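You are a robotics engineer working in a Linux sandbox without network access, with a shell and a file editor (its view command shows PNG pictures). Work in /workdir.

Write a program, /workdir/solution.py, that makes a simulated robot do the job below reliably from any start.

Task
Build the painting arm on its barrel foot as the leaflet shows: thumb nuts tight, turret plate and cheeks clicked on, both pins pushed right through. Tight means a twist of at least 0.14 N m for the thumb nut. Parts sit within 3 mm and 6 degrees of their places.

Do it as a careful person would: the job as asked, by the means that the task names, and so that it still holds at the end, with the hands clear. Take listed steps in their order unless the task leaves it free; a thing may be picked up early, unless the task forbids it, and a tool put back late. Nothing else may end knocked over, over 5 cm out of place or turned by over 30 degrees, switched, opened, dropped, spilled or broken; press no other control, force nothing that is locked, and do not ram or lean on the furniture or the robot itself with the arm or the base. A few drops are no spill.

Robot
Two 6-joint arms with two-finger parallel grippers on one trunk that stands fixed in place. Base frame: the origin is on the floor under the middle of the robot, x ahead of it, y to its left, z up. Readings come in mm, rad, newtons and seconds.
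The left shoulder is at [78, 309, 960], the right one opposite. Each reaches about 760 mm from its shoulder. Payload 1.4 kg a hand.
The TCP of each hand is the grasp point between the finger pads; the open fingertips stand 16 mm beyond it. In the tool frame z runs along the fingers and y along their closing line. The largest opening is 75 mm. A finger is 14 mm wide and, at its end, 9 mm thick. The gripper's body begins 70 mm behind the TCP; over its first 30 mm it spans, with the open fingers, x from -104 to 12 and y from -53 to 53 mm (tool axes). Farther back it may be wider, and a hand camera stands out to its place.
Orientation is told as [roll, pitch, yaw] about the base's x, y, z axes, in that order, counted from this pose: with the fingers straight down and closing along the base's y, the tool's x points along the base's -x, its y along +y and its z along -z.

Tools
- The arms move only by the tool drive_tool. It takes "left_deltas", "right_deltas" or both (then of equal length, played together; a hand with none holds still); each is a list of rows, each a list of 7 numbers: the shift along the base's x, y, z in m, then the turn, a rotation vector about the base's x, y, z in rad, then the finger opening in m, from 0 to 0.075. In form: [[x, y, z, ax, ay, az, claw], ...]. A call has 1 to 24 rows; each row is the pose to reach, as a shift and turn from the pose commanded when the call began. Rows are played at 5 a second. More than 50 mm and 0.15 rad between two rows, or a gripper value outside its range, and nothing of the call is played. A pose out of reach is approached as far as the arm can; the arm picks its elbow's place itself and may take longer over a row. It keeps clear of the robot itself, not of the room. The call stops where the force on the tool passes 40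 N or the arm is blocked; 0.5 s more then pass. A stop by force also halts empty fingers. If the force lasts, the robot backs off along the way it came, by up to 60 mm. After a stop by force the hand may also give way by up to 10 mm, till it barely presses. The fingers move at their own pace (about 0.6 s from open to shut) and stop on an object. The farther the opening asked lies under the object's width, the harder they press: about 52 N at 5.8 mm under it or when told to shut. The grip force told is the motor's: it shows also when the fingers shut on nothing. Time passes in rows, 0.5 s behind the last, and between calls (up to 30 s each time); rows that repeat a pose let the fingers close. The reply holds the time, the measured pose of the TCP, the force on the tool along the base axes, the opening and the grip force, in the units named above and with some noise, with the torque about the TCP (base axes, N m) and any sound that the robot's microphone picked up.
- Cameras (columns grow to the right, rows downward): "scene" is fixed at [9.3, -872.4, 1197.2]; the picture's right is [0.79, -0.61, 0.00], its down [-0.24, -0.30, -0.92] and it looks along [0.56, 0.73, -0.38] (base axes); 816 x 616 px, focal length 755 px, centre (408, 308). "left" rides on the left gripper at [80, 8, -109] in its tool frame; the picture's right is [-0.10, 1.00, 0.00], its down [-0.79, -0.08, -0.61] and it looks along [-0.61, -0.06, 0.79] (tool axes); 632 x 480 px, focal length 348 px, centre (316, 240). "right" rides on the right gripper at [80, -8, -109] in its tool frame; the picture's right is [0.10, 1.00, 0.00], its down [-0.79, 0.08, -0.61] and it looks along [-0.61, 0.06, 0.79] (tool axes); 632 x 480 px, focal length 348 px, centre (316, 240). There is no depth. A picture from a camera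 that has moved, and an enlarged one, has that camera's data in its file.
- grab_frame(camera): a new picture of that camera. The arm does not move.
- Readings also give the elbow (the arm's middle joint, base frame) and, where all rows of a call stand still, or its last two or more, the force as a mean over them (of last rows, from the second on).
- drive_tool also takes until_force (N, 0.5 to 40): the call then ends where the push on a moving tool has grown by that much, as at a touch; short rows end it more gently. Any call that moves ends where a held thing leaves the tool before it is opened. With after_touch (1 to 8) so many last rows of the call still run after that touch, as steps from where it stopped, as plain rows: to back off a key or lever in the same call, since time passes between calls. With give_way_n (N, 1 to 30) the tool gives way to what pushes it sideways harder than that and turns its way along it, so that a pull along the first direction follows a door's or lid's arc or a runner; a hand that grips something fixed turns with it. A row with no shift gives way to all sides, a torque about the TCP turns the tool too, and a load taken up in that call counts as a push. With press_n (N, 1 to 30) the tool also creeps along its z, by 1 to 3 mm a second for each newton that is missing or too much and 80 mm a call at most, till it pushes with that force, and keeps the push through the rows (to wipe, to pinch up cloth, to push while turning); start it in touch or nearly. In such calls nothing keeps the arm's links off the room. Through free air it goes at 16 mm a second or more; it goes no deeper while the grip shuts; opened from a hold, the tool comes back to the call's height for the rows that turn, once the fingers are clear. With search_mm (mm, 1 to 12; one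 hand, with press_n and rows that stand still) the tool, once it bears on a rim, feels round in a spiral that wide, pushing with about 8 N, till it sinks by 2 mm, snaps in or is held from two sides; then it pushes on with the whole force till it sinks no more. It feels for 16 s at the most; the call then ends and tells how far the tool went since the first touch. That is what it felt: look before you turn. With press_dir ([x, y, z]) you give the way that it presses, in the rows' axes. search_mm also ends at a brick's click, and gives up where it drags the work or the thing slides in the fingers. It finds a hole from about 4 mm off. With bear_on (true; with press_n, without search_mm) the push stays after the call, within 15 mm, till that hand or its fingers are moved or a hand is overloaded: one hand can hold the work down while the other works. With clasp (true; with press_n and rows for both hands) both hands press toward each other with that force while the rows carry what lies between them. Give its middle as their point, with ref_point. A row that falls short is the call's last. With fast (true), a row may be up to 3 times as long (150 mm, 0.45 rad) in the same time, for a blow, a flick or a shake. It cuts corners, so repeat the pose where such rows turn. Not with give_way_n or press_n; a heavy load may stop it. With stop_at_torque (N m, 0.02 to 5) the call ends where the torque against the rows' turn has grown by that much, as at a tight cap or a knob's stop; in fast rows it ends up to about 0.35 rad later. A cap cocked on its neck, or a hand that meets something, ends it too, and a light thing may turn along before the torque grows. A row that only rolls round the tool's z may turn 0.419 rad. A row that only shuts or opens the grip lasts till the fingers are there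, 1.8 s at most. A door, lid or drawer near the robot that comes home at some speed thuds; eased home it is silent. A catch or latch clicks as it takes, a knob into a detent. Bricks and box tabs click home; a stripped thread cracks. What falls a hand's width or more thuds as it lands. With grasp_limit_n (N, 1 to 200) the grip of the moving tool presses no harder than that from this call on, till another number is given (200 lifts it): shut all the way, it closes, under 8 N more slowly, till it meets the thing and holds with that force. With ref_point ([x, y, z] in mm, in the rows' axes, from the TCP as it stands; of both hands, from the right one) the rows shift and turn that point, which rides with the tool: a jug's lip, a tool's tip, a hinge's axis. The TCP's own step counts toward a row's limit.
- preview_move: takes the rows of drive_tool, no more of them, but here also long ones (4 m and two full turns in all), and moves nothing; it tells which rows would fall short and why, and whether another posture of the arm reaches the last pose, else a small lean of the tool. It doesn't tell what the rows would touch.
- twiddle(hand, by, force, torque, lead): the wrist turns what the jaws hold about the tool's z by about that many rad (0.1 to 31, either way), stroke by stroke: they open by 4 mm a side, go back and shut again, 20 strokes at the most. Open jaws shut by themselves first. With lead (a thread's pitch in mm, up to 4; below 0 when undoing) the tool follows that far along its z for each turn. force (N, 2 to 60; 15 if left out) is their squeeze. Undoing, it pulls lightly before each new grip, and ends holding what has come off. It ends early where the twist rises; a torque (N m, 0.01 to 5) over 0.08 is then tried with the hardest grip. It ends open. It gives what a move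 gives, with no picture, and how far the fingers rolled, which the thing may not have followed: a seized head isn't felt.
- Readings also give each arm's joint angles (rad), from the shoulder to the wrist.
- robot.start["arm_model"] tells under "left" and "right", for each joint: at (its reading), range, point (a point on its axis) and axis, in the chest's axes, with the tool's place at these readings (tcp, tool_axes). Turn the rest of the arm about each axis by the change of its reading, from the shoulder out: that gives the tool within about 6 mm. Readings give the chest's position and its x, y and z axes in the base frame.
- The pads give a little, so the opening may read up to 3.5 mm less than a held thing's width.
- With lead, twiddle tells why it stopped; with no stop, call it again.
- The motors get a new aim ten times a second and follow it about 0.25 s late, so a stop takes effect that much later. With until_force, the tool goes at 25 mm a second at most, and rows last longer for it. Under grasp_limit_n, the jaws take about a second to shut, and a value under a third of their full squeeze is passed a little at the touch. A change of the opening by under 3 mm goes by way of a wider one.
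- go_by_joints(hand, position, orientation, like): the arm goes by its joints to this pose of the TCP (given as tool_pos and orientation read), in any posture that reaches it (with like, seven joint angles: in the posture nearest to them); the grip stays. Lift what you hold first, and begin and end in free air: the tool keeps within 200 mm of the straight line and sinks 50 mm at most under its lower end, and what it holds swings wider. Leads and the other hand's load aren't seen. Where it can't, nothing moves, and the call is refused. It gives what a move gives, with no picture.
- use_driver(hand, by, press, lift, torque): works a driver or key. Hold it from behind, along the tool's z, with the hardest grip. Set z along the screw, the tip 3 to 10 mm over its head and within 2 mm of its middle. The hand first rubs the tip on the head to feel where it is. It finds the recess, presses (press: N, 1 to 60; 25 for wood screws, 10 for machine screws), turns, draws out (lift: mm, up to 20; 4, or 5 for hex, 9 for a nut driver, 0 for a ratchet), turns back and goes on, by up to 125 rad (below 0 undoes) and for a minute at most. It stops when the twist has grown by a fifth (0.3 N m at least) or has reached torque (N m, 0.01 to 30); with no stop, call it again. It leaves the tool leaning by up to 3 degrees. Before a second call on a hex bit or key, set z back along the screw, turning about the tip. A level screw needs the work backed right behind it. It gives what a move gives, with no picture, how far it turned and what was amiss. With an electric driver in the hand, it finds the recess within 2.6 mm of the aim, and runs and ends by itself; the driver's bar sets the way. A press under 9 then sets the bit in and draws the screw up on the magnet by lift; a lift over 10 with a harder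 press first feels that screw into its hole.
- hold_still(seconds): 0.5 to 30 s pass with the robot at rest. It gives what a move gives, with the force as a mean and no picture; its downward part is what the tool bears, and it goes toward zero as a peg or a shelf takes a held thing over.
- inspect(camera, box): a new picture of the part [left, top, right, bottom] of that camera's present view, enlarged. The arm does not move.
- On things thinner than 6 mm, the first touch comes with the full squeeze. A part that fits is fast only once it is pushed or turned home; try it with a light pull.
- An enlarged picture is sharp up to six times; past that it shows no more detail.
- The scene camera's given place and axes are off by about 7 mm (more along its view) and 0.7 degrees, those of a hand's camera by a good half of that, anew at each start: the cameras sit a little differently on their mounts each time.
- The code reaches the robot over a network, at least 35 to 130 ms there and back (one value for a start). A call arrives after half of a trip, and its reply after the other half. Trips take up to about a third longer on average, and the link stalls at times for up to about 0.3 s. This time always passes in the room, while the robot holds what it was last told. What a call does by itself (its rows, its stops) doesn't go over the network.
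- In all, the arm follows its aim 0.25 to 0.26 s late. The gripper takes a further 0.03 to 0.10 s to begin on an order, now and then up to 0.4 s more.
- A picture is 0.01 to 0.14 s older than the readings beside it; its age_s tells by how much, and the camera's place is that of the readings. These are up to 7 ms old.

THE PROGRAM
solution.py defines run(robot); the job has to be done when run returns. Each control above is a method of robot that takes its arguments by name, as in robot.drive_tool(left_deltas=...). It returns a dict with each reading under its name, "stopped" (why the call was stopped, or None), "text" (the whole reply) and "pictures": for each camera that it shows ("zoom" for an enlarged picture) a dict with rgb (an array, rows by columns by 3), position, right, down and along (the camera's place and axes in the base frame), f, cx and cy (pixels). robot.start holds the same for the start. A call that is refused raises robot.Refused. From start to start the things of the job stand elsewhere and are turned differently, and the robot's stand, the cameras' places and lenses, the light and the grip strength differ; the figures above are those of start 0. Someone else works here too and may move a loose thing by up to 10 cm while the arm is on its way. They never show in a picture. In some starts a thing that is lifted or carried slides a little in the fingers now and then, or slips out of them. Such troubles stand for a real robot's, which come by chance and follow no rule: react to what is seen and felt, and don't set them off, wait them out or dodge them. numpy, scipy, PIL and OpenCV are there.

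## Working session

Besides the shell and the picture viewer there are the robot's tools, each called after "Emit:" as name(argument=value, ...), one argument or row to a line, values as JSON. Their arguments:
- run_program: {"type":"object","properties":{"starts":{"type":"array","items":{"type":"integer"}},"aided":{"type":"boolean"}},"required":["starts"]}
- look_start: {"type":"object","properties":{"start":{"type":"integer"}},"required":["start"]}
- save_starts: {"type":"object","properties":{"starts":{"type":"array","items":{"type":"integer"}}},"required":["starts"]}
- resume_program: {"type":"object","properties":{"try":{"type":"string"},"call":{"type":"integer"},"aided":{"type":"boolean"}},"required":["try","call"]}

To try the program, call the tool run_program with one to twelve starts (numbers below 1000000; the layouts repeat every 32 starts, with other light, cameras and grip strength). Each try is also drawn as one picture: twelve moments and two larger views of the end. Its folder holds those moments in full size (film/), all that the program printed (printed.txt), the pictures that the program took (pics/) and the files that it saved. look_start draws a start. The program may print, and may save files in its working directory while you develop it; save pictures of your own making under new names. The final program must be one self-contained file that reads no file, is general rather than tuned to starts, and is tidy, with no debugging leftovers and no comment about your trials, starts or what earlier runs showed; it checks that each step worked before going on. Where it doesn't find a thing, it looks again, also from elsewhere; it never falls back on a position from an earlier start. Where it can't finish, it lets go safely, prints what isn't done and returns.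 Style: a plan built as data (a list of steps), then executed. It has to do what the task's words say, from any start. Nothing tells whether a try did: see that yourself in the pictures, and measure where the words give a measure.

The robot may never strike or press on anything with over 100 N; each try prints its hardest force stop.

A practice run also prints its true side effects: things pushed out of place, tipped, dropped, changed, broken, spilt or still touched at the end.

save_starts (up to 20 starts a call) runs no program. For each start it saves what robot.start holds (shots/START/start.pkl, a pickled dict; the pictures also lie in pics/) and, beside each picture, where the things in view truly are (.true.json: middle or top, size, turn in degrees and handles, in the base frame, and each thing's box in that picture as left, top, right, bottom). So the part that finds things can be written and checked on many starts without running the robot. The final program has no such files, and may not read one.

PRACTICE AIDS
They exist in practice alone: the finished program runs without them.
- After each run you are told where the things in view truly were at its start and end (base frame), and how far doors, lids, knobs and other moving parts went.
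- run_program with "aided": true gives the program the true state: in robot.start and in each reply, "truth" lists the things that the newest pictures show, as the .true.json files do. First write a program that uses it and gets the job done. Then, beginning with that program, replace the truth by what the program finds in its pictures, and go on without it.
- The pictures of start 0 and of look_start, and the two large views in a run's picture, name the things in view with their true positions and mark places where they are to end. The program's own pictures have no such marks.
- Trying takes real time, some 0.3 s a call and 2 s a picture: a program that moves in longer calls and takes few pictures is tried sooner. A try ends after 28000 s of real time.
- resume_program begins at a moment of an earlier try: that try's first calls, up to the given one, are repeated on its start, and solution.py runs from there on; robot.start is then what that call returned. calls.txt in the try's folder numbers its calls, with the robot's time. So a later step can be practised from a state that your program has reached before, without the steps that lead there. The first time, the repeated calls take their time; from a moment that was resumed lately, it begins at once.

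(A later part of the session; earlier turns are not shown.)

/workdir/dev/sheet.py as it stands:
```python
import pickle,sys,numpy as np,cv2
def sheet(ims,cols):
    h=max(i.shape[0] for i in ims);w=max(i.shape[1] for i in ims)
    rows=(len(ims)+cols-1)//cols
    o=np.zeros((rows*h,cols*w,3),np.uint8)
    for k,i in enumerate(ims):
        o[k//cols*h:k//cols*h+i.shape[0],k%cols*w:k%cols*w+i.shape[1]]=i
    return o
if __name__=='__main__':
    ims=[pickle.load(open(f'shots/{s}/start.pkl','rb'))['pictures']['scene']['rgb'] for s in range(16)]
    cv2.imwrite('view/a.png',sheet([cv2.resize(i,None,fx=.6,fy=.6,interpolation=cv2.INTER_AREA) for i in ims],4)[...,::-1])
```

View /workdir/runs/003_start0/film.png

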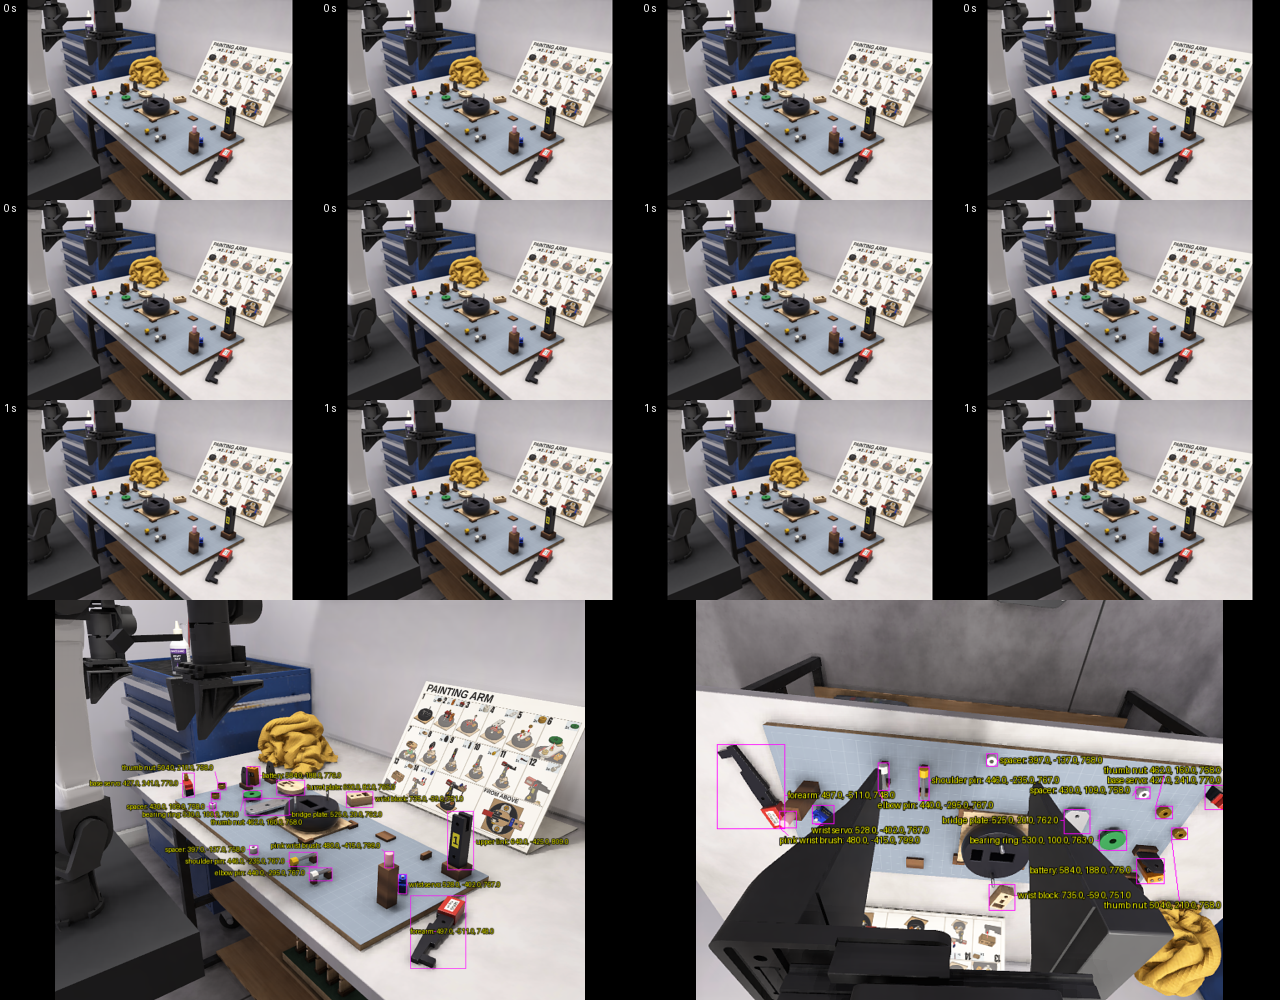

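```bash
cd /workdir; python3 - <<'E'
import json,cv2,numpy as np
# stitch zooms
S=7
out=np.zeros((int(300*S),int(330*S),3),np.uint8)
for k in range(2,14):
    j=json.load(open(f'runs/003_start0/pics/{k:03d}_zoom.json'));im=cv2.imread(f'runs/003_start0/pics/{k:03d}_zoom.png')
    s=j['f']/754.8
    x0=408-j['cx']/s;y0=308-j['cy']/s
    M=np.array([[S/s,0,(x0-490)*S],[0,S/s,(y0-120)*S]])
    w=cv2.warpAffine(im,M,out.shape[1::-1]);m=cv2.warpAffine(np.ones(im.shape[:2],np.uint8),M,out.shape[1::-1],flags=0)
    m=cv2.erode(m,np.ones((3,3)))
    out[m>0]=w[m>0]
cv2.imwrite('view/leaf.png',out)
E
```

```text
(no output)
```

View /workdir/view/leaf.png

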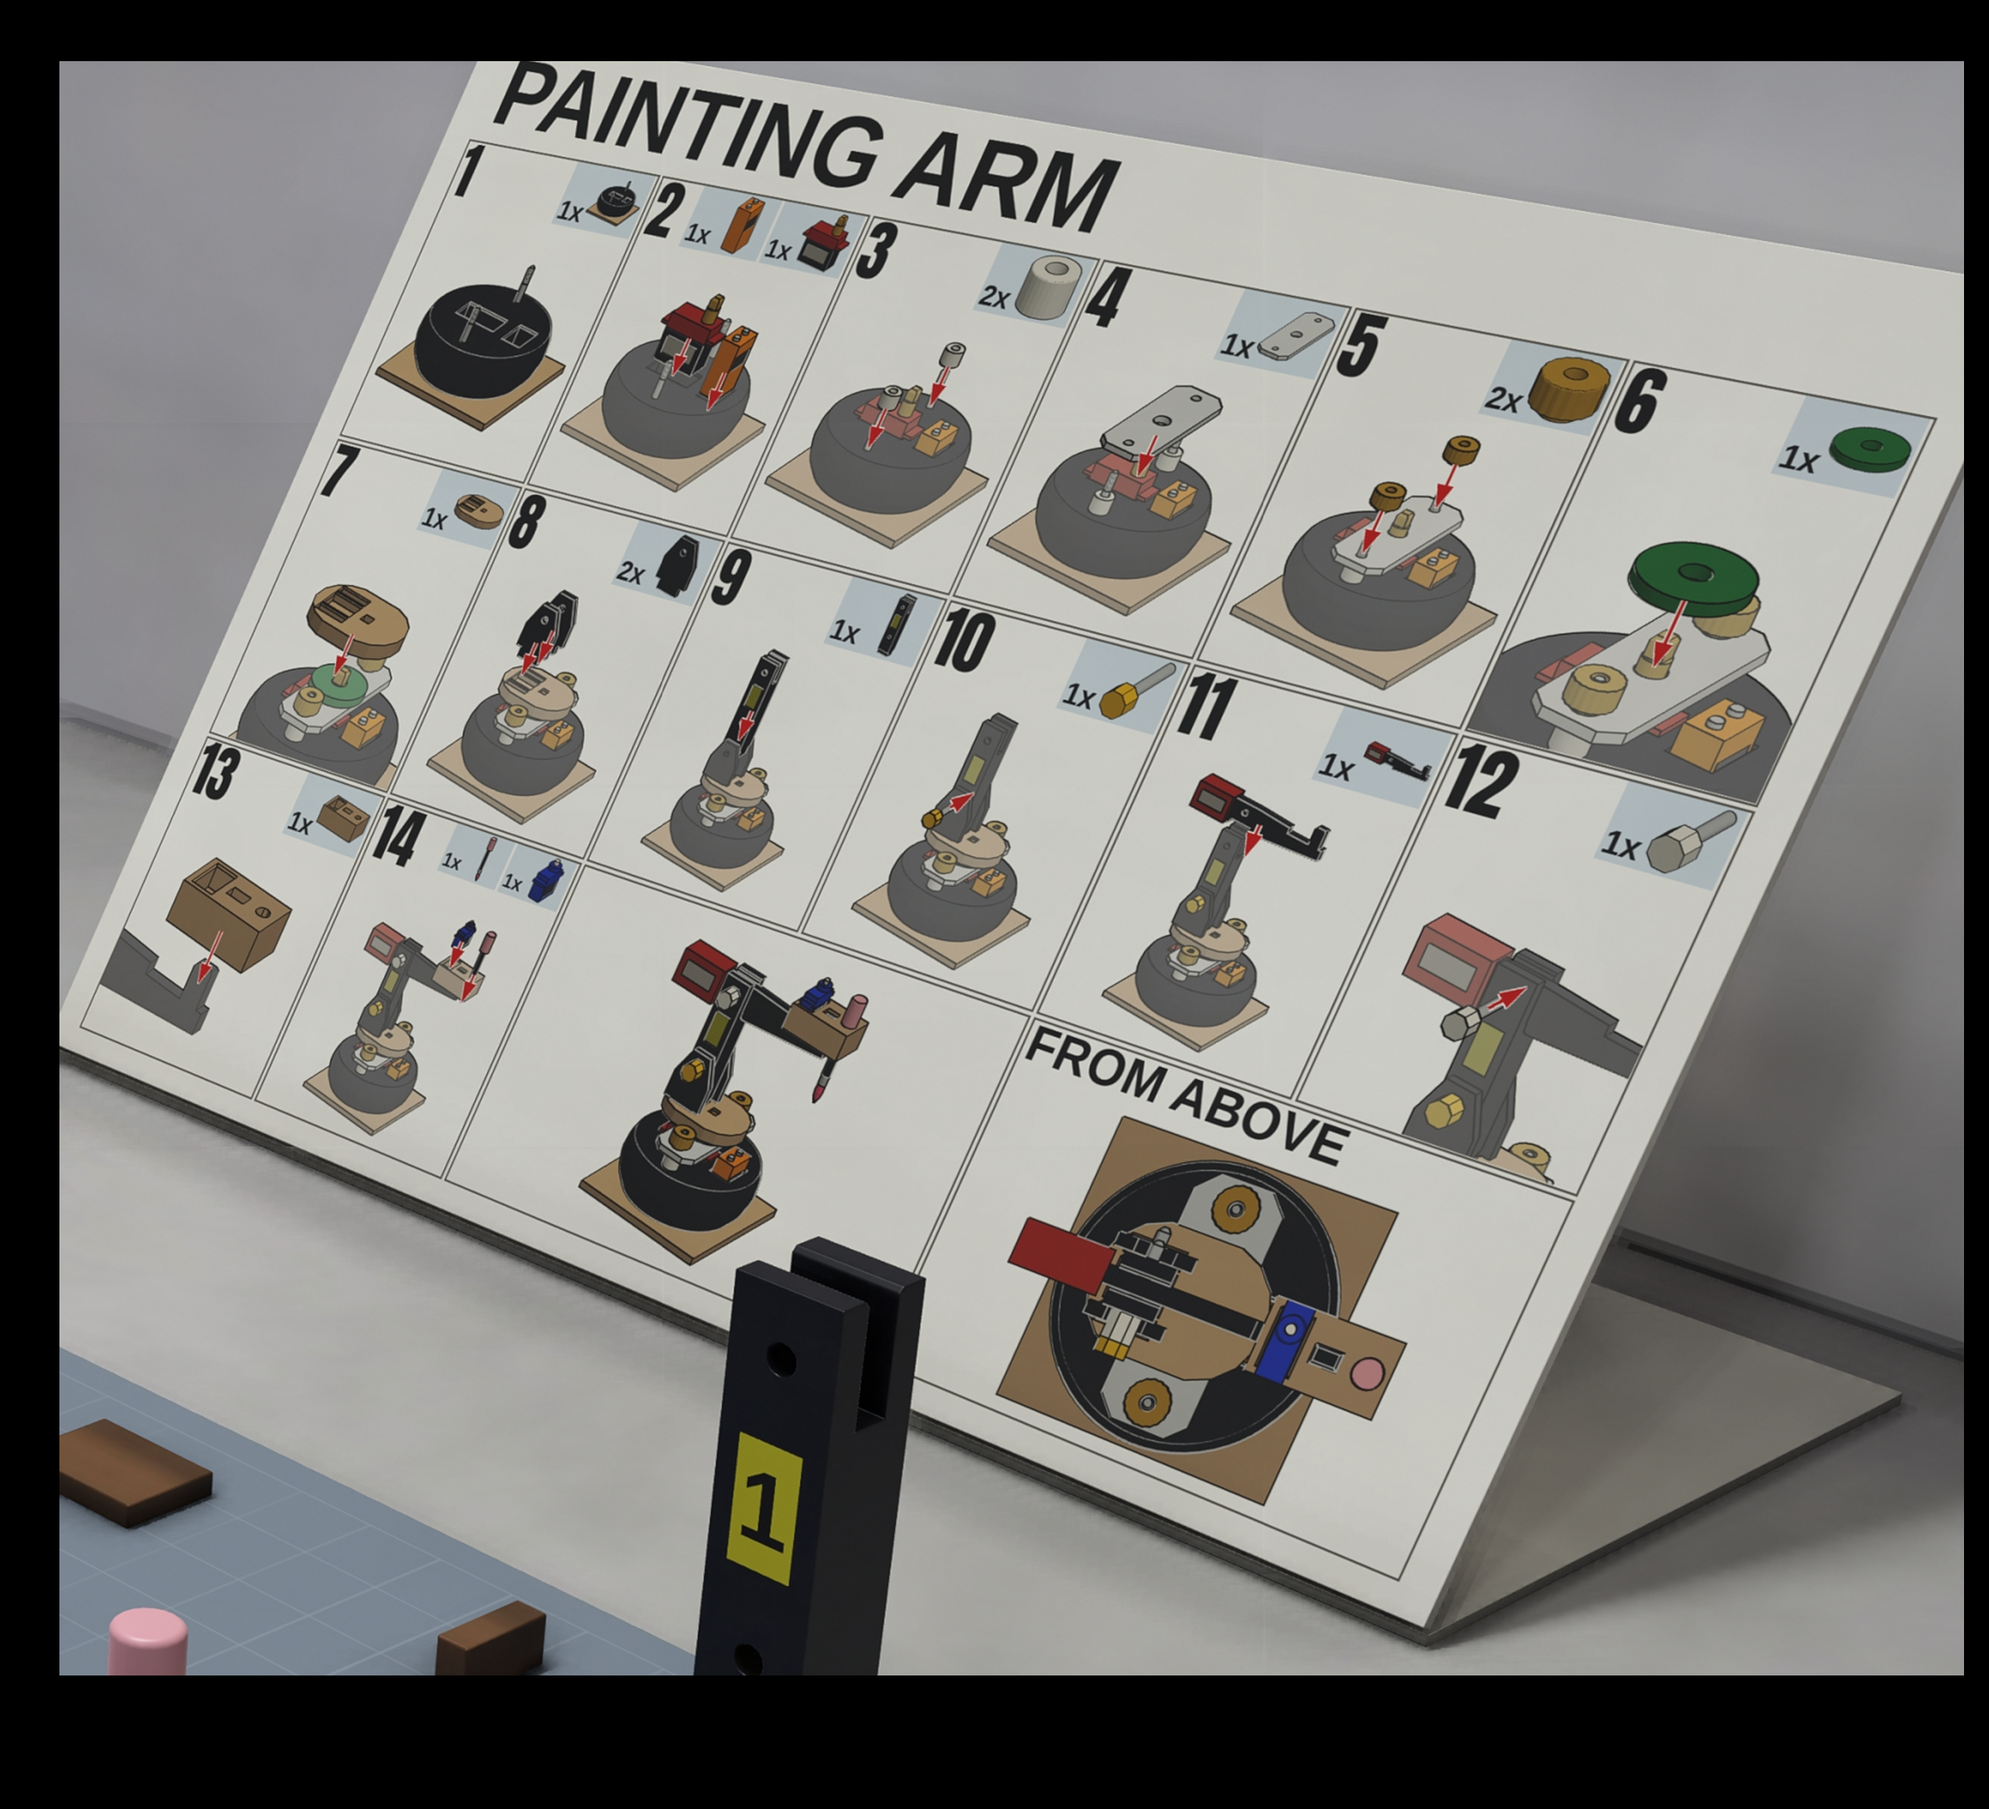

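```bash
cd /workdir; python3 - <<'E'
import cv2,numpy as np
im=cv2.imread('view/leaf.png');k=2310/2016
src=np.float32([[476,142],[1962,424],[1418,1600],[81,1041]])*k
W,H=2700,1700
M=cv2.getPerspectiveTransform(src,np.float32([[0,0],[W,0],[W,H],[0,H]]))
o=cv2.warpPerspective(im,M,(W,H),flags=cv2.INTER_CUBIC)
o=cv2.convertScaleAbs((o/255.)**.7*280)
cv2.imwrite('view/leaf_r.png',o)
cv2.imwrite('view/a.png',cv2.resize(o[1130:,:],None,fx=.72,fy=.72,interpolation=cv2.INTER_AREA))
cv2.imwrite('view/b.png',cv2.resize(o[:1140,:],None,fx=.72,fy=.72,interpolation=cv2.INTER_AREA))
E
```

```text
(no output)
```

View /workdir/view/a.png

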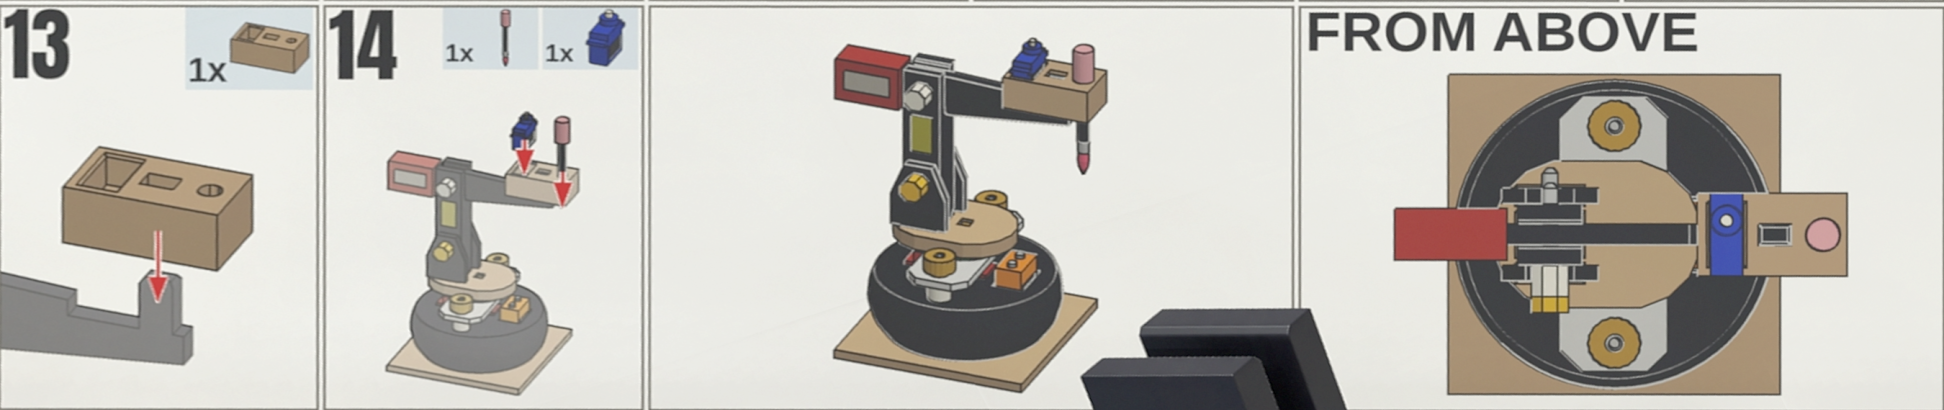

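View /workdir/view/b.png

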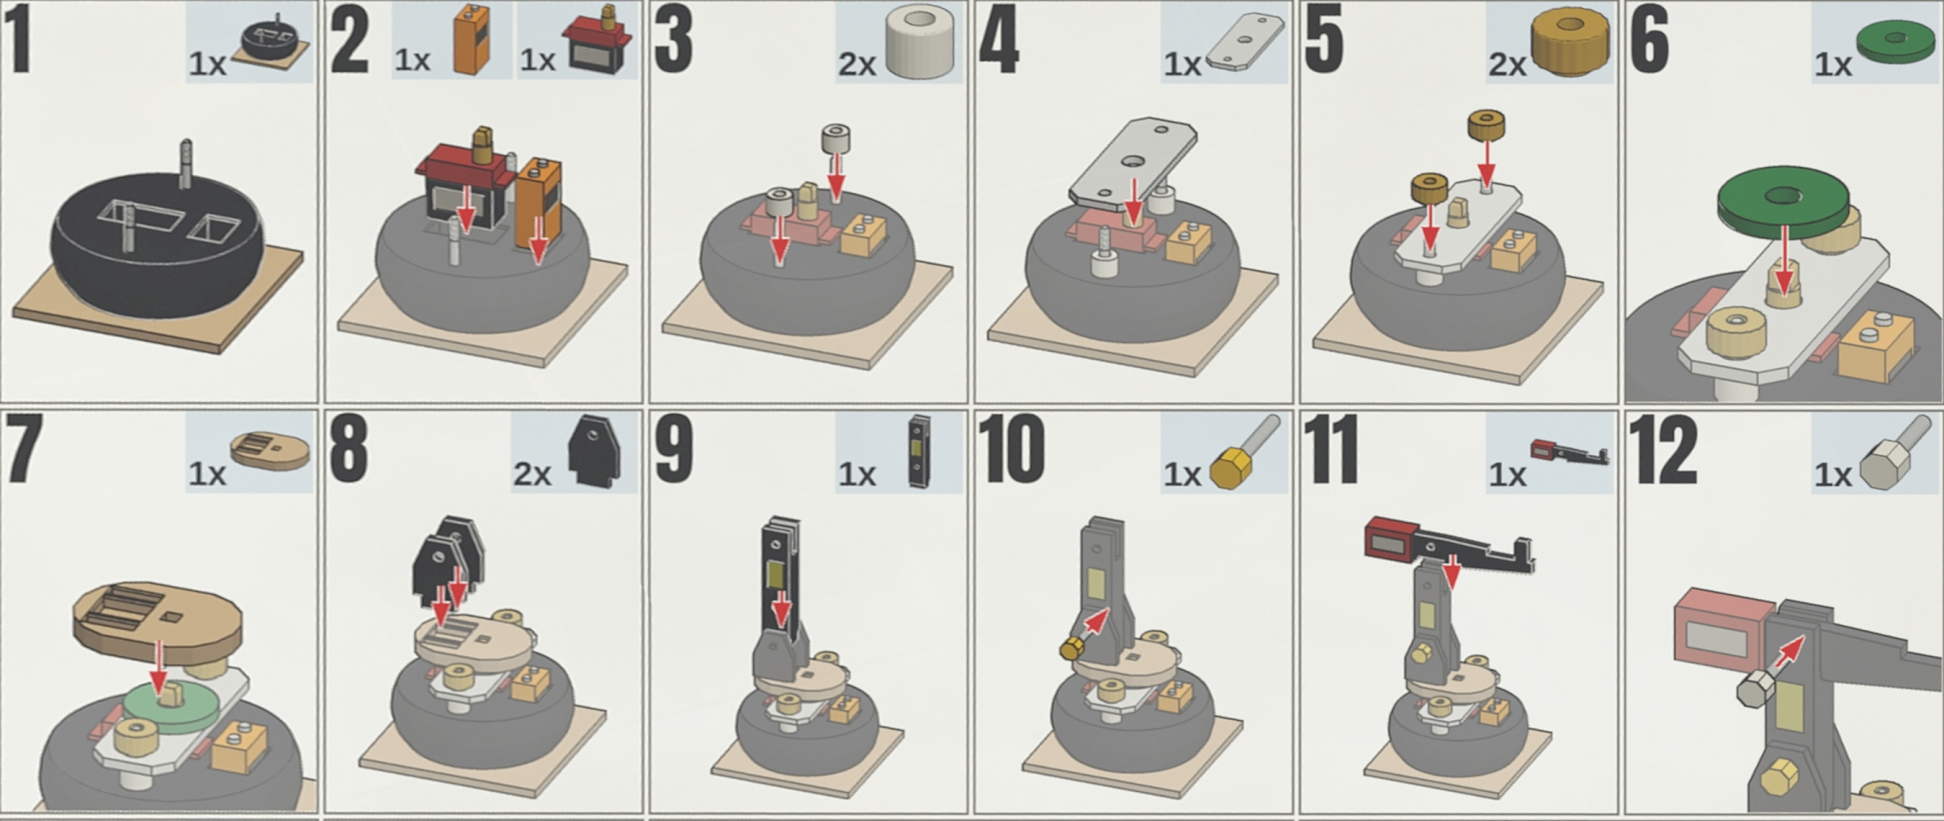

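```bash
cd /workdir; cat > dev/truth.py <<'E'
import json,numpy as np
def truth(s):
    seen={}
    for c in ('scene','left','right'):
        for t in json.load(open(f'/workdir/shots/{s}/pics/000_{c}.true.json'))['things']:
            seen[(t['name'],tuple(t['centre']))]=t
    return [seen[k] for k in sorted(seen)]
E
python3 - <<'E'
import sys;sys.path.insert(0,'dev')
from truth import *
import pickle
rows={}
for s in range(16):
    T=truth(s)
    b=[t for t in T if t['name']=='bridge plate'][0]['centre']
    o=np.array([b[0]+35,b[1]-95,752])
    d=pickle.load(open(f'shots/{s}/start.pkl','rb'))
    print(s,o,len(T),d['pictures']['scene']['position'],d['pictures']['scene']['f'],d['pictures']['left']['f'],d['pictures']['right']['f'],d['left_tool_pos'],d['right_tool_pos'])
    for t in T:
        rows.setdefault(t['name'],[]).append((s,tuple(int(v) for v in np.array(t['centre'])-o),int(t['yaw']),t['tilt']))
for n,r in rows.items():
    if len(set(x[1:] for x in r))==1: print(n,'fixed',r[0],len(r))
    else: print(n,' '.join(f"{a}:{b[0]},{b[1]},{b[2]}/{c}"+(f"/T{d}" if d else '') for a,b,c,d in r))
E
```

```text
0 [560. -75. 752.] 16 [   9.3 -872.4 1197.2] 754.8 347.8 347.8 [278.1, 441.5, 984.6] [276.0, -187.9, 1032.4]
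1 [460.  75. 752.] 16 [   4.4  843.7 1149.9] 846.2 347.8 347.8 [312.8, 242.1, 984.8] [269.6, -43.8, 985.0]
2 [460. -25. 752.] 16 [  69.9 -879.6 1163.4] 678.3 347.8 347.8 [313.4, 118.6, 984.7] [293.2, -160.7, 984.7]
3 [560.  75. 752.] 16 [ 258.   930.6 1137.5] 776.8 347.8 347.8 [242.8, 481.8, 984.4] [276.5, -440.1, 1025.0]
4 [510. -25. 752.] 16 [ 271.7 -930.1 1076.5] 753.9 347.8 347.8 [287.5, 421.1, 1015.8] [307.6, -247.6, 984.7]
5 [460. -75. 752.] 16 [   9.  -904.4 1130.5] 833.4 347.8 347.8 [280.5, 429.9, 982.2] [339.1, -202.2, 984.7]
6 [560.  25. 752.] 16 [ 204.6 -800.1 1177.8] 714.1 347.8 347.8 [246.7, 484.2, 984.5] [314.9, -110.4, 985.1]
7 [510. -25. 752.] 16 [ 229.9  921.6 1113. ] 846.2 347.8 347.8 [261.0, 459.7, 1026.8] [296.4, -153.6, 985.0]
8 [510.  75. 752.] 16 [ 311.9  877.  1126.3] 780.6 347.8 347.8 [308.6, 248.4, 984.7] [269.8, -51.3, 984.9]
9 [410.  25. 752.] 16 [ 143.3  846.3 1166.2] 828.6 347.8 347.8 [291.2, 166.2, 984.8] [318.8, -103.9, 984.9]
10 [460. -25. 752.] 16 [  71.4 1268.  1135.5] 846.2 347.8 347.8 [258.8, 460.7, 1017.8] [317.3, -109.2, 984.8]
11 [410. -75. 752.] 16 [  47.2 -860.8 1133.8] 669.5 347.8 347.8 [307.9, 374.6, 983.3] [295.6, -260.6, 984.7]
12 [560. -25. 752.] 16 [ -96.5 -768.2 1127.6] 715.5 347.8 347.8 [268.9, 447.4, 983.5] [249.1, -471.0, 1029.4]
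13 [460.  25. 752.] 16 [ 311.6  876.5 1112.2] 734.2 347.8 347.8 [298.2, 152.8, 984.6] [299.4, -148.2, 984.9]
14 [460. -25. 752.] 16 [ 233.6  882.5 1108.4] 846.2 347.8 347.8 [276.0, 438.3, 1023.5] [294.3, -157.8, 984.9]
15 [460.  75. 752.] 16 [   66.1 -1088.   1441.2] 846.2 347.8 347.8 [234.7, 489.4, 983.9] [269.0, -53.5, 984.7]
base servo 0:-133,316,18/77 1:-174,152,30/26 2:-194,93,18/90 3:-173,42,30/-16 4:-194,-177,18/84 5:-34,271,30/-83 6:-75,323,18/-41 7:32,316,18/140 8:-144,208,30/-114 9:26,355,18/-74 10:-127,347,18/167 11:-202,-215,18/-90 12:140,133,18/-98 13:-153,32,30/-167 14:-196,83,18/92 15:-175,84,30/2
battery 0:24,263,24/-156 1:-121,-69,24/22 2:-141,288,24/131 3:153,-21,-4/127/T90 4:-119,-39,24/-49 5:-170,111,24/-36 6:-121,-118,24/-124 7:-29,-122,24/19 8:-169,270,24/179 9:-156,319,12/-140 10:151,150,12/-90 11:-152,-34,24/-62 12:-116,358,12/61 13:-126,-51,24/-179 14:-140,322,12/-94 15:112,285,24/105
bearing ring fixed (0, (-30, 175, 11), -90, 0) 16
bridge plate fixed (0, (-35, 95, 10), -90, 0) 16
elbow pin fixed (0, (-120, -220, 15), -90, 0) 16
forearm 0:-63,-436,-4/-162/T90 1:149,-144,2/154/T90 2:161,-28,12/37/T11 3:137,-272,8/175/T90 4:184,-356,8/40 5:117,-271,11/-155/T90 6:140,-178,1/105/T90 7:166,-214,7/-100 8:-160,-310,19/123 9:153,-79,7/-99 10:-157,-28,19/127 11:75,-258,19/-138 12:-150,-53,19/-56 13:167,-265,12/26/T10 14:-16,-442,7/167 15:-27,-282,19/162
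pink wrist brush fixed (0, (-80, -340, 47), -90, 0) 15
shoulder pin fixed (0, (-114, -160, 15), -90, 0) 16
spacer 0:-163,-62,6/137 0:-130,184,6/130 1:-202,-11,-6/-40 1:152,109,-6/121 2:-197,-59,-6/-24 2:92,52,6/-170 3:-121,109,6/-78 4:-121,90,6/113 4:32,272,6/-132 5:-110,77,6/-108 5:117,254,6/141 6:-114,13,6/67 6:132,293,-6/-7 7:-174,330,-6/-112 7:-87,264,6/48 8:-156,123,6/-59 8:-118,-96,6/170 9:-102,305,-6/112 9:165,108,-6/74 10:-191,214,-6/32 10:51,300,-6/118 11:-90,40,6/-104 11:170,233,-6/7 12:-105,314,-6/123/T180 12:-73,148,6/9 13:-129,154,6/-153 13:67,312,-6/-4 14:-35,283,6/91 14:132,252,-6/-4 15:49,371,-6/-159 15:69,326,-6/-59
thumb nut 0:-98,235,6/57 0:-56,285,6/-131 1:-95,175,6/142 1:-34,352,-6/127 2:-80,210,6/-90 2:-52,338,-6/102 3:-80,210,6/-90 3:-71,303,-2/-180/T90 4:-104,251,6/165 4:-92,185,6/-142 5:-94,188,6/-70 5:-18,354,-6/-15 6:-80,210,6/-90 6:-80,260,6/-90 7:-80,210,6/-90 7:-73,302,-6/-151 8:-85,170,6/-84 8:-81,289,6/-132 9:-104,225,6/-164 9:-86,345,-6/-39 10:-80,210,6/-90 10:-80,260,6/-90 11:-60,281,6/61 11:-53,228,6/-70 12:-80,210,6/-90 12:-79,246,6/-113 13:-100,360,-6/-69 13:-83,173,6/-151 14:-104,231,6/38 14:24,354,-6/155 15:-96,224,6/170 15:-69,284,6/63
turret plate fixed (0, (70, 157, 13), -90, 0) 16
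upper link fixed (0, (80, -350, 57), -90, 0) 16
wrist block 0:175,16,-1/162 1:158,30,-1/-133 2:139,-151,7/39/T14 3:151,-392,5/-37/T26 4:178,-65,-1/125 5:143,25,4/76/T24 6:-206,-40,4/79/T90 7:101,-122,11/-2 8:125,37,10/48/T22 9:-145,-400,8/-38/T19 10:152,-399,-1/-148 11:169,-144,-1/30 12:-56,-272,11/27 13:130,-57,8/-174/T20 14:-153,-326,11/49 15:141,67,4/97/T24
wrist servo 0:-32,-327,15/132 1:-79,-258,15/-42 2:-115,-416,3/87 3:-69,-292,15/32 4:-83,-376,15/116 5:111,-134,15/144 6:-41,-303,15/-95 7:-144,-42,15/-107 8:-167,-123,15/-132 9:72,-441,3/39 10:49,-212,15/-118 11:-117,-355,15/10 12:-208,-234,-6/109/T90 13:44,-368,15/-172 14:-164,-28,15/25 15:-194,-151,3/-141
shoulder cheek 3:-5,250,28/-90 3:70,250,28/-90
```

```bash
cd /workdir; cat > solution.py <<'E'
import time,os,sys,numpy as np
def run(robot):
    print(os.getcwd(), os.listdir('/workdir'), os.cpu_count())
    print([k for k in robot.start], robot.start['truth'][:2])
    def call(n,**k):
        t=time.time(); r=getattr(robot,n)(**k); print('##',n,round(time.time()-t,2),list(r['pictures']),[k for k in r]); print(r['text']); return r
    def rows(d,n,w=0.075): return [[*(np.array(d)*(i+1)/n),w] for i in range(n)]
    call('preview_move',right_deltas=[[0.25,0.1,-0.15,0,0,0,0.075]])
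    call('preview_move',right_deltas=[[0.55,0.1,-0.15,0,0,0,0.075]])
    r=call('drive_tool',right_deltas=rows([0.22,0.11,-0.13,0,0,0],8))
    call('hold_still',seconds=0.5)
    call('grab_frame',camera='right')
    call('inspect',camera='right',box=[200,100,432,300])
    call('inspect',camera='right',box=[0,0,632,480])
    call('inspect',camera='right',box=[300,100,340,130])
    call('inspect',camera='right',box=[300.5,100.5,400.7,130])
    r=call('grab_frame',camera='scene')
    p=r['pictures']['scene']
    X=np.array(r['right_tool_pos'])+[40,0,50]-p['position']
    u=p['cx']+p['f']*(X@p['right'])/(X@p['along']);v=p['cy']+p['f']*(X@p['down'])/(X@p['along'])
    call('inspect',camera='scene',box=[int(u-110),int(v-90),int(u+110),int(v+90)])
    r=call('drive_tool',right_deltas=rows([0.0,0.0,-0.0,0,0,0],4,0.0))
    call('grab_frame',camera='right')
    r=call('drive_tool',right_deltas=rows([0.0,0.0,-0.0,0,0,1.2],8,0.03))
    call('inspect',camera='scene',box=[int(u-130),int(v-110),int(u+110),int(v+90)])
E
```

```text
(no output)
```

Emit:
run_program(
  starts=[0],
  aided=true,
)

```text
start 0: the program crashed; ended at 4 s after 10 calls; force stops 0; side effects: none; picture: runs/004_start0/film.png
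truly, at the start (base frame, mm): base servo middle [427.0, 241.0, 770.0], turned 77.0 degrees; battery middle [584.0, 188.0, 776.0], turned -156.0 degrees; spacer middle [397.0, -137.0, 758.0], turned 137.0 degrees; spacer middle [430.0, 109.0, 758.0], turned 130.0 degrees; bridge plate middle [525.0, 20.0, 762.0], turned -90.0 degrees; bearing ring middle [530.0, 100.0, 763.0], turned -90.0 degrees; upper link middle [640.0, -425.0, 809.0], turned -90.0 degrees; forearm middle [497.0, -511.0, 748.0], turned -162.0 degrees; shoulder pin middle [446.0, -235.0, 767.0], turned -90.0 degrees; elbow pin middle [440.0, -295.0, 767.0], turned -90.0 degrees; wrist block middle [735.0, -59.0, 751.0], turned 162.0 degrees; wrist servo middle [528.0, -402.0, 767.0], turned 132.0 degrees; pink wrist brush middle [480.0, -415.0, 799.0], turned -90.0 degrees; thumb nut middle [462.0, 160.0, 758.0], turned 57.0 degrees; thumb nut middle [504.0, 210.0, 758.0], turned -131.0 degrees; turret plate middle [630.0, 82.0, 765.0], turned -90.0 degrees
truly, at the end (base frame, mm): base servo middle [427.0, 241.0, 770.0], turned 77.0 degrees; battery middle [584.0, 188.0, 776.0], turned -156.0 degrees; spacer middle [397.0, -137.0, 758.0], turned 137.0 degrees; spacer middle [430.0, 109.0, 758.0], turned 130.0 degrees; bridge plate middle [525.0, 20.0, 762.0], turned -90.0 degrees; bearing ring middle [530.0, 100.0, 763.0], turned -90.0 degrees; upper link middle [640.0, -425.0, 809.0], turned -90.0 degrees; forearm middle [497.0, -511.0, 748.0], turned -162.0 degrees; shoulder pin middle [446.0, -235.0, 767.0], turned -90.0 degrees; elbow pin middle [440.0, -295.0, 767.0], turned -90.0 degrees; wrist block middle [735.0, -59.0, 751.0], turned 162.0 degrees; wrist servo middle [528.0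, -402.0, 767.0], turned 132.0 degrees; pink wrist brush middle [480.0, -415.0, 799.0], turned -90.0 degrees; thumb nut middle [462.0, 160.0, 758.0], turned 57.0 degrees; thumb nut middle [504.0, 210.0, 758.0], turned -131.0 degrees; turret plate middle [630.0, 82.0, 765.0], turned -90.0 degrees
est axes: [[1.0, 0.0, 0.0], [0.0, 1.0, 0.0], [0.0, 0.0, 1.0]]
## hold_still 0.71 [] ['stopped', 'text', 'time_s', 'left_tool_pos', 'left_orientation', 'left_force', 'left_mean force', 'left_wrist_torque', 'left_width', 'left_finger_force', 'left_joint angles', 'left_elbow', 'right_tool_pos', 'right_orientation', 'right_force', 'right_mean force', 'right_wrist_torque', 'right_width', 'right_finger_force', 'right_joint angles', 'right_elbow', 'chest position', 'chest axes', 'truth', 'pictures']
time_s: 3.3
left_tool_pos: [278.1, 441.6, 984.6]
left_orientation: [0.007, 0.002, 0.003]
left_force: [0.0, -0.4, -0.1]
left_mean force: [-0.14, -0.1, 0.03]
left_wrist_torque: [0.0, -0.02, 0.01]
left_width: 74.8
left_finger_force: 0.0
left_joint angles: [-0.492, 0.098, 0.0, 1.707, 1.337, 1.578, -0.489]
left_elbow: [97.1, 323.2, 1218.9]
right_tool_pos: [467.5, -94.0, 921.7]
right_orientation: [0.026, -0.047, 0.005]
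right_force: [-3.0, -1.2, -1.5]
right_mean force: [-3.25, -1.16, -1.51]
right_wrist_torque: [0.05, -0.16, 0.02]
right_width: 75.0
right_finger_force: 0.1
right_joint angles: [0.428, 0.967, 0.0, 0.63, 1.492, 1.566, 0.421]
right_elbow: [272.8, -200.3, 1113.7]
chest position: [-0.0, 0.0, 960.2]
chest axes: [[1.0, 0.0, 0.0], [0.0, 1.0, 0.0], [0.0, 0.0, 1.0]]
## grab_frame 1.01 ['right'] ['stopped', 'text', 'taken', 'truth', 'pictures']
taken
## inspect 0.74 ['zoom'] ['stopped', 'text', '2.40 times; it has an f, cx and cy of its own', 'truth', 'pictures']
2.40 times; it has an f, cx and cy of its own
## inspect 0.72 ['zoom'] ['stopped', 'text', '1.00 times; it has an f, cx and cy of its own', 'truth', 'pictures']
1.00 times; it has an f, cx and cy of its own
## inspect 0.58 ['zoom'] ['stopped', 'text', '15.80 times; it has an f, cx and cy of its own', 'truth', 'pictures']
15.80 times; it has an f, cx and cy of its own
## inspect 0.67 ['zoom'] ['stopped', 'text', '6.31 times; it has an f, cx and cy of its own', 'truth', 'pictures']
6.31 times; it has an f, cx and cy of its own
## grab_frame 1.13 ['scene'] ['stopped', 'text', 'taken', 'truth', 'pictures']
taken
Traceback (most recent call last):
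  File "solution.py", line 19, in run
    X=np.array(r['right_tool_pos'])+[40,0,50]-p['position']
               ~^^^^^^^^^^^^^^^^^^
KeyError: 'right_tool_pos'
```

```bash
cd /workdir; head -c 3500 runs/004_start0/printed.txt; ls runs/004_start0/pics runs/004_start0; python3 -c "
import sys;sys.path.insert(0,'dev')
from sheet import *
import glob
f=sorted(glob.glob('runs/004_start0/pics/00[1-9]*.png'));print(f)
ims=[cv2.imread(x) for x in f];print([i.shape for i in ims])
cv2.imwrite('view/a.png',sheet([i for i in ims if i.shape[0]<=480],3))"
```

```text
/workdir/runs/004_start0 ['shots', 'solution.py', 'dev', 'view', 'pics', 'start0', 'runs'] 2
['stopped', 'text', 'time_s', 'left_tool_pos', 'left_orientation', 'left_force', 'left_wrist_torque', 'left_width', 'left_finger_force', 'left_joint angles', 'left_elbow', 'right_tool_pos', 'right_orientation', 'right_force', 'right_wrist_torque', 'right_width', 'right_finger_force', 'right_joint angles', 'right_elbow', 'chest position', 'chest axes', 'truth', 'pictures', 'arm_model'] [{'name': 'base servo', 'centre': [427.0, 241.0, 770.0], 'size': [54.0, 20.0, 60.0], 'yaw': 77.0, 'tilt': 0, 'foot_top_z': [740.0, 800.0]}, {'name': 'battery', 'centre': [584.0, 188.0, 776.0], 'size': [17.0, 26.0, 48.0], 'yaw': -156.0, 'tilt': 0, 'foot_top_z': [752.0, 800.0]}]
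## preview_move 0.27 [] ['stopped', 'text', 'right hand would fall short', 'truth', 'pictures']
right hand would fall short: row 1 (row 1: joint 4 at its end (1 is at the shoulder); short by 67.0 mm and 0.0 rad; no clear posture reaches the last pose from here; it does with the tool turned by [0.192, -0.192, 0.0] rad about the base axes)
## preview_move 0.26 [] ['stopped', 'text', 'right hand would fall short', 'truth', 'pictures']
right hand would fall short: row 1 (row 1: joint 4 at its end (1 is at the shoulder); short by 447.0 mm and 0.0 rad; no clear posture reaches the last pose from here)
## drive_tool 1.34 [] ['stopped', 'text', 'time_s', 'left_tool_pos', 'left_orientation', 'left_force', 'left_wrist_torque', 'left_width', 'left_finger_force', 'left_joint angles', 'left_elbow', 'right_tool_pos', 'right_orientation', 'right_force', 'right_wrist_torque', 'right_width', 'right_finger_force', 'right_joint angles', 'right_elbow', 'right hand out of reach, approached as far as the arm can', "right joints allow a turn about the tool's z of", 'chest position', 'chest axes', 'truth', 'pictures']
time_s: 2.2
left_tool_pos: [278.1, 441.7, 984.6]
left_orientation: [0.007, 0.002, 0.003]
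left_force: [0.3, 0.3, -0.3]
left_wrist_torque: [0.0, 0.01, 0.01]
left_width: 74.8
left_finger_force: 0.0
left_joint angles: [-0.492, 0.098, 0.0, 1.707, 1.337, 1.578, -0.489]
left_elbow: [97.1, 323.2, 1218.9]
right_tool_pos: [465.6, -94.3, 919.8]
right_orientation: [0.023, -0.037, 0.007]
right_force: [-1.5, -1.1, -1.7]
right_wrist_torque: [0.05, -0.11, -0.02]
right_width: 75.0
right_finger_force: 0.1
right_joint angles: [0.428, 0.965, 0.0, 0.641, 1.492, 1.566, 0.421]
right_elbow: [272.8, -200.3, 1113.7]
right hand out of reach, approached as far as the arm can: row 7 (row 7: joint 4 at its end (1 is at the shoulder); short by 13.0 mm and 0.0 rad)
right joints allow a turn about the tool's z of: [1.571, -0.175]
chest position: [-0.0, 0.0, 960.2]
chest axes: [[1.0, 0.0, 0.0], [0.0, 1.0, 0.0], [0.0, 0.0, 1.0]]
## hold_still 0.71 [] ['stopped', 'text', 'time_s', 'left_tool_pos', 'left_orientation', 'left_force', 'left_mean force', 'left_wrist_torque', 'left_width', 'left_finger_force', 'left_joint angles', 'left_elbow', 'right_tool_pos', 'right_orientation', 'right_force', 'right_mean force', 'right_wrist_torque', 'right_width', 'right_finger_force', 'right_joint angles', 'right_elbow', 'chest position', 'chest axes', 'truth', 'pictures']
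time_s: 3.3
left_tool_pos: [278.1, 441.6, 984.6]
left_orientation: [0.007, 0.002, 0.003]
left_force: [0.0, -0.4, -0.1]
left_mean force: [-0.14, -0.1, 0.03]
left_wrist_torque: [0.0, -0.02, 0.01]
left_width: 74.8
left_finger_force: 0.0
left_joint angles: [-0.492, 0.098, 0.0, 1.707, 1.33runs/004_start0:
calls.txt
film
film.png
pics
printed.txt
solution.py

runs/004_start0/pics:
000_left.json
000_left.png
000_right.json
000_right.png
000_scene.json
000_scene.png
005_right.json
005_right.png
006_zoom.json
006_zoom.png
007_zoom.json
007_zoom.png
008_zoom.json
008_zoom.png
009_zoom.json
009_zoom.png
010_scene.json
010_scene.png
['runs/004_start0/pics/005_right.png', 'runs/004_start0/pics/006_zoom.png', 'runs/004_start0/pics/007_zoom.png', 'runs/004_start0/pics/008_zoom.png', 'runs/004_start0/pics/009_zoom.png']
[(480, 632, 3), (480, 632, 3), (480, 632, 3), (480, 632, 3), (480, 632, 3)]
```

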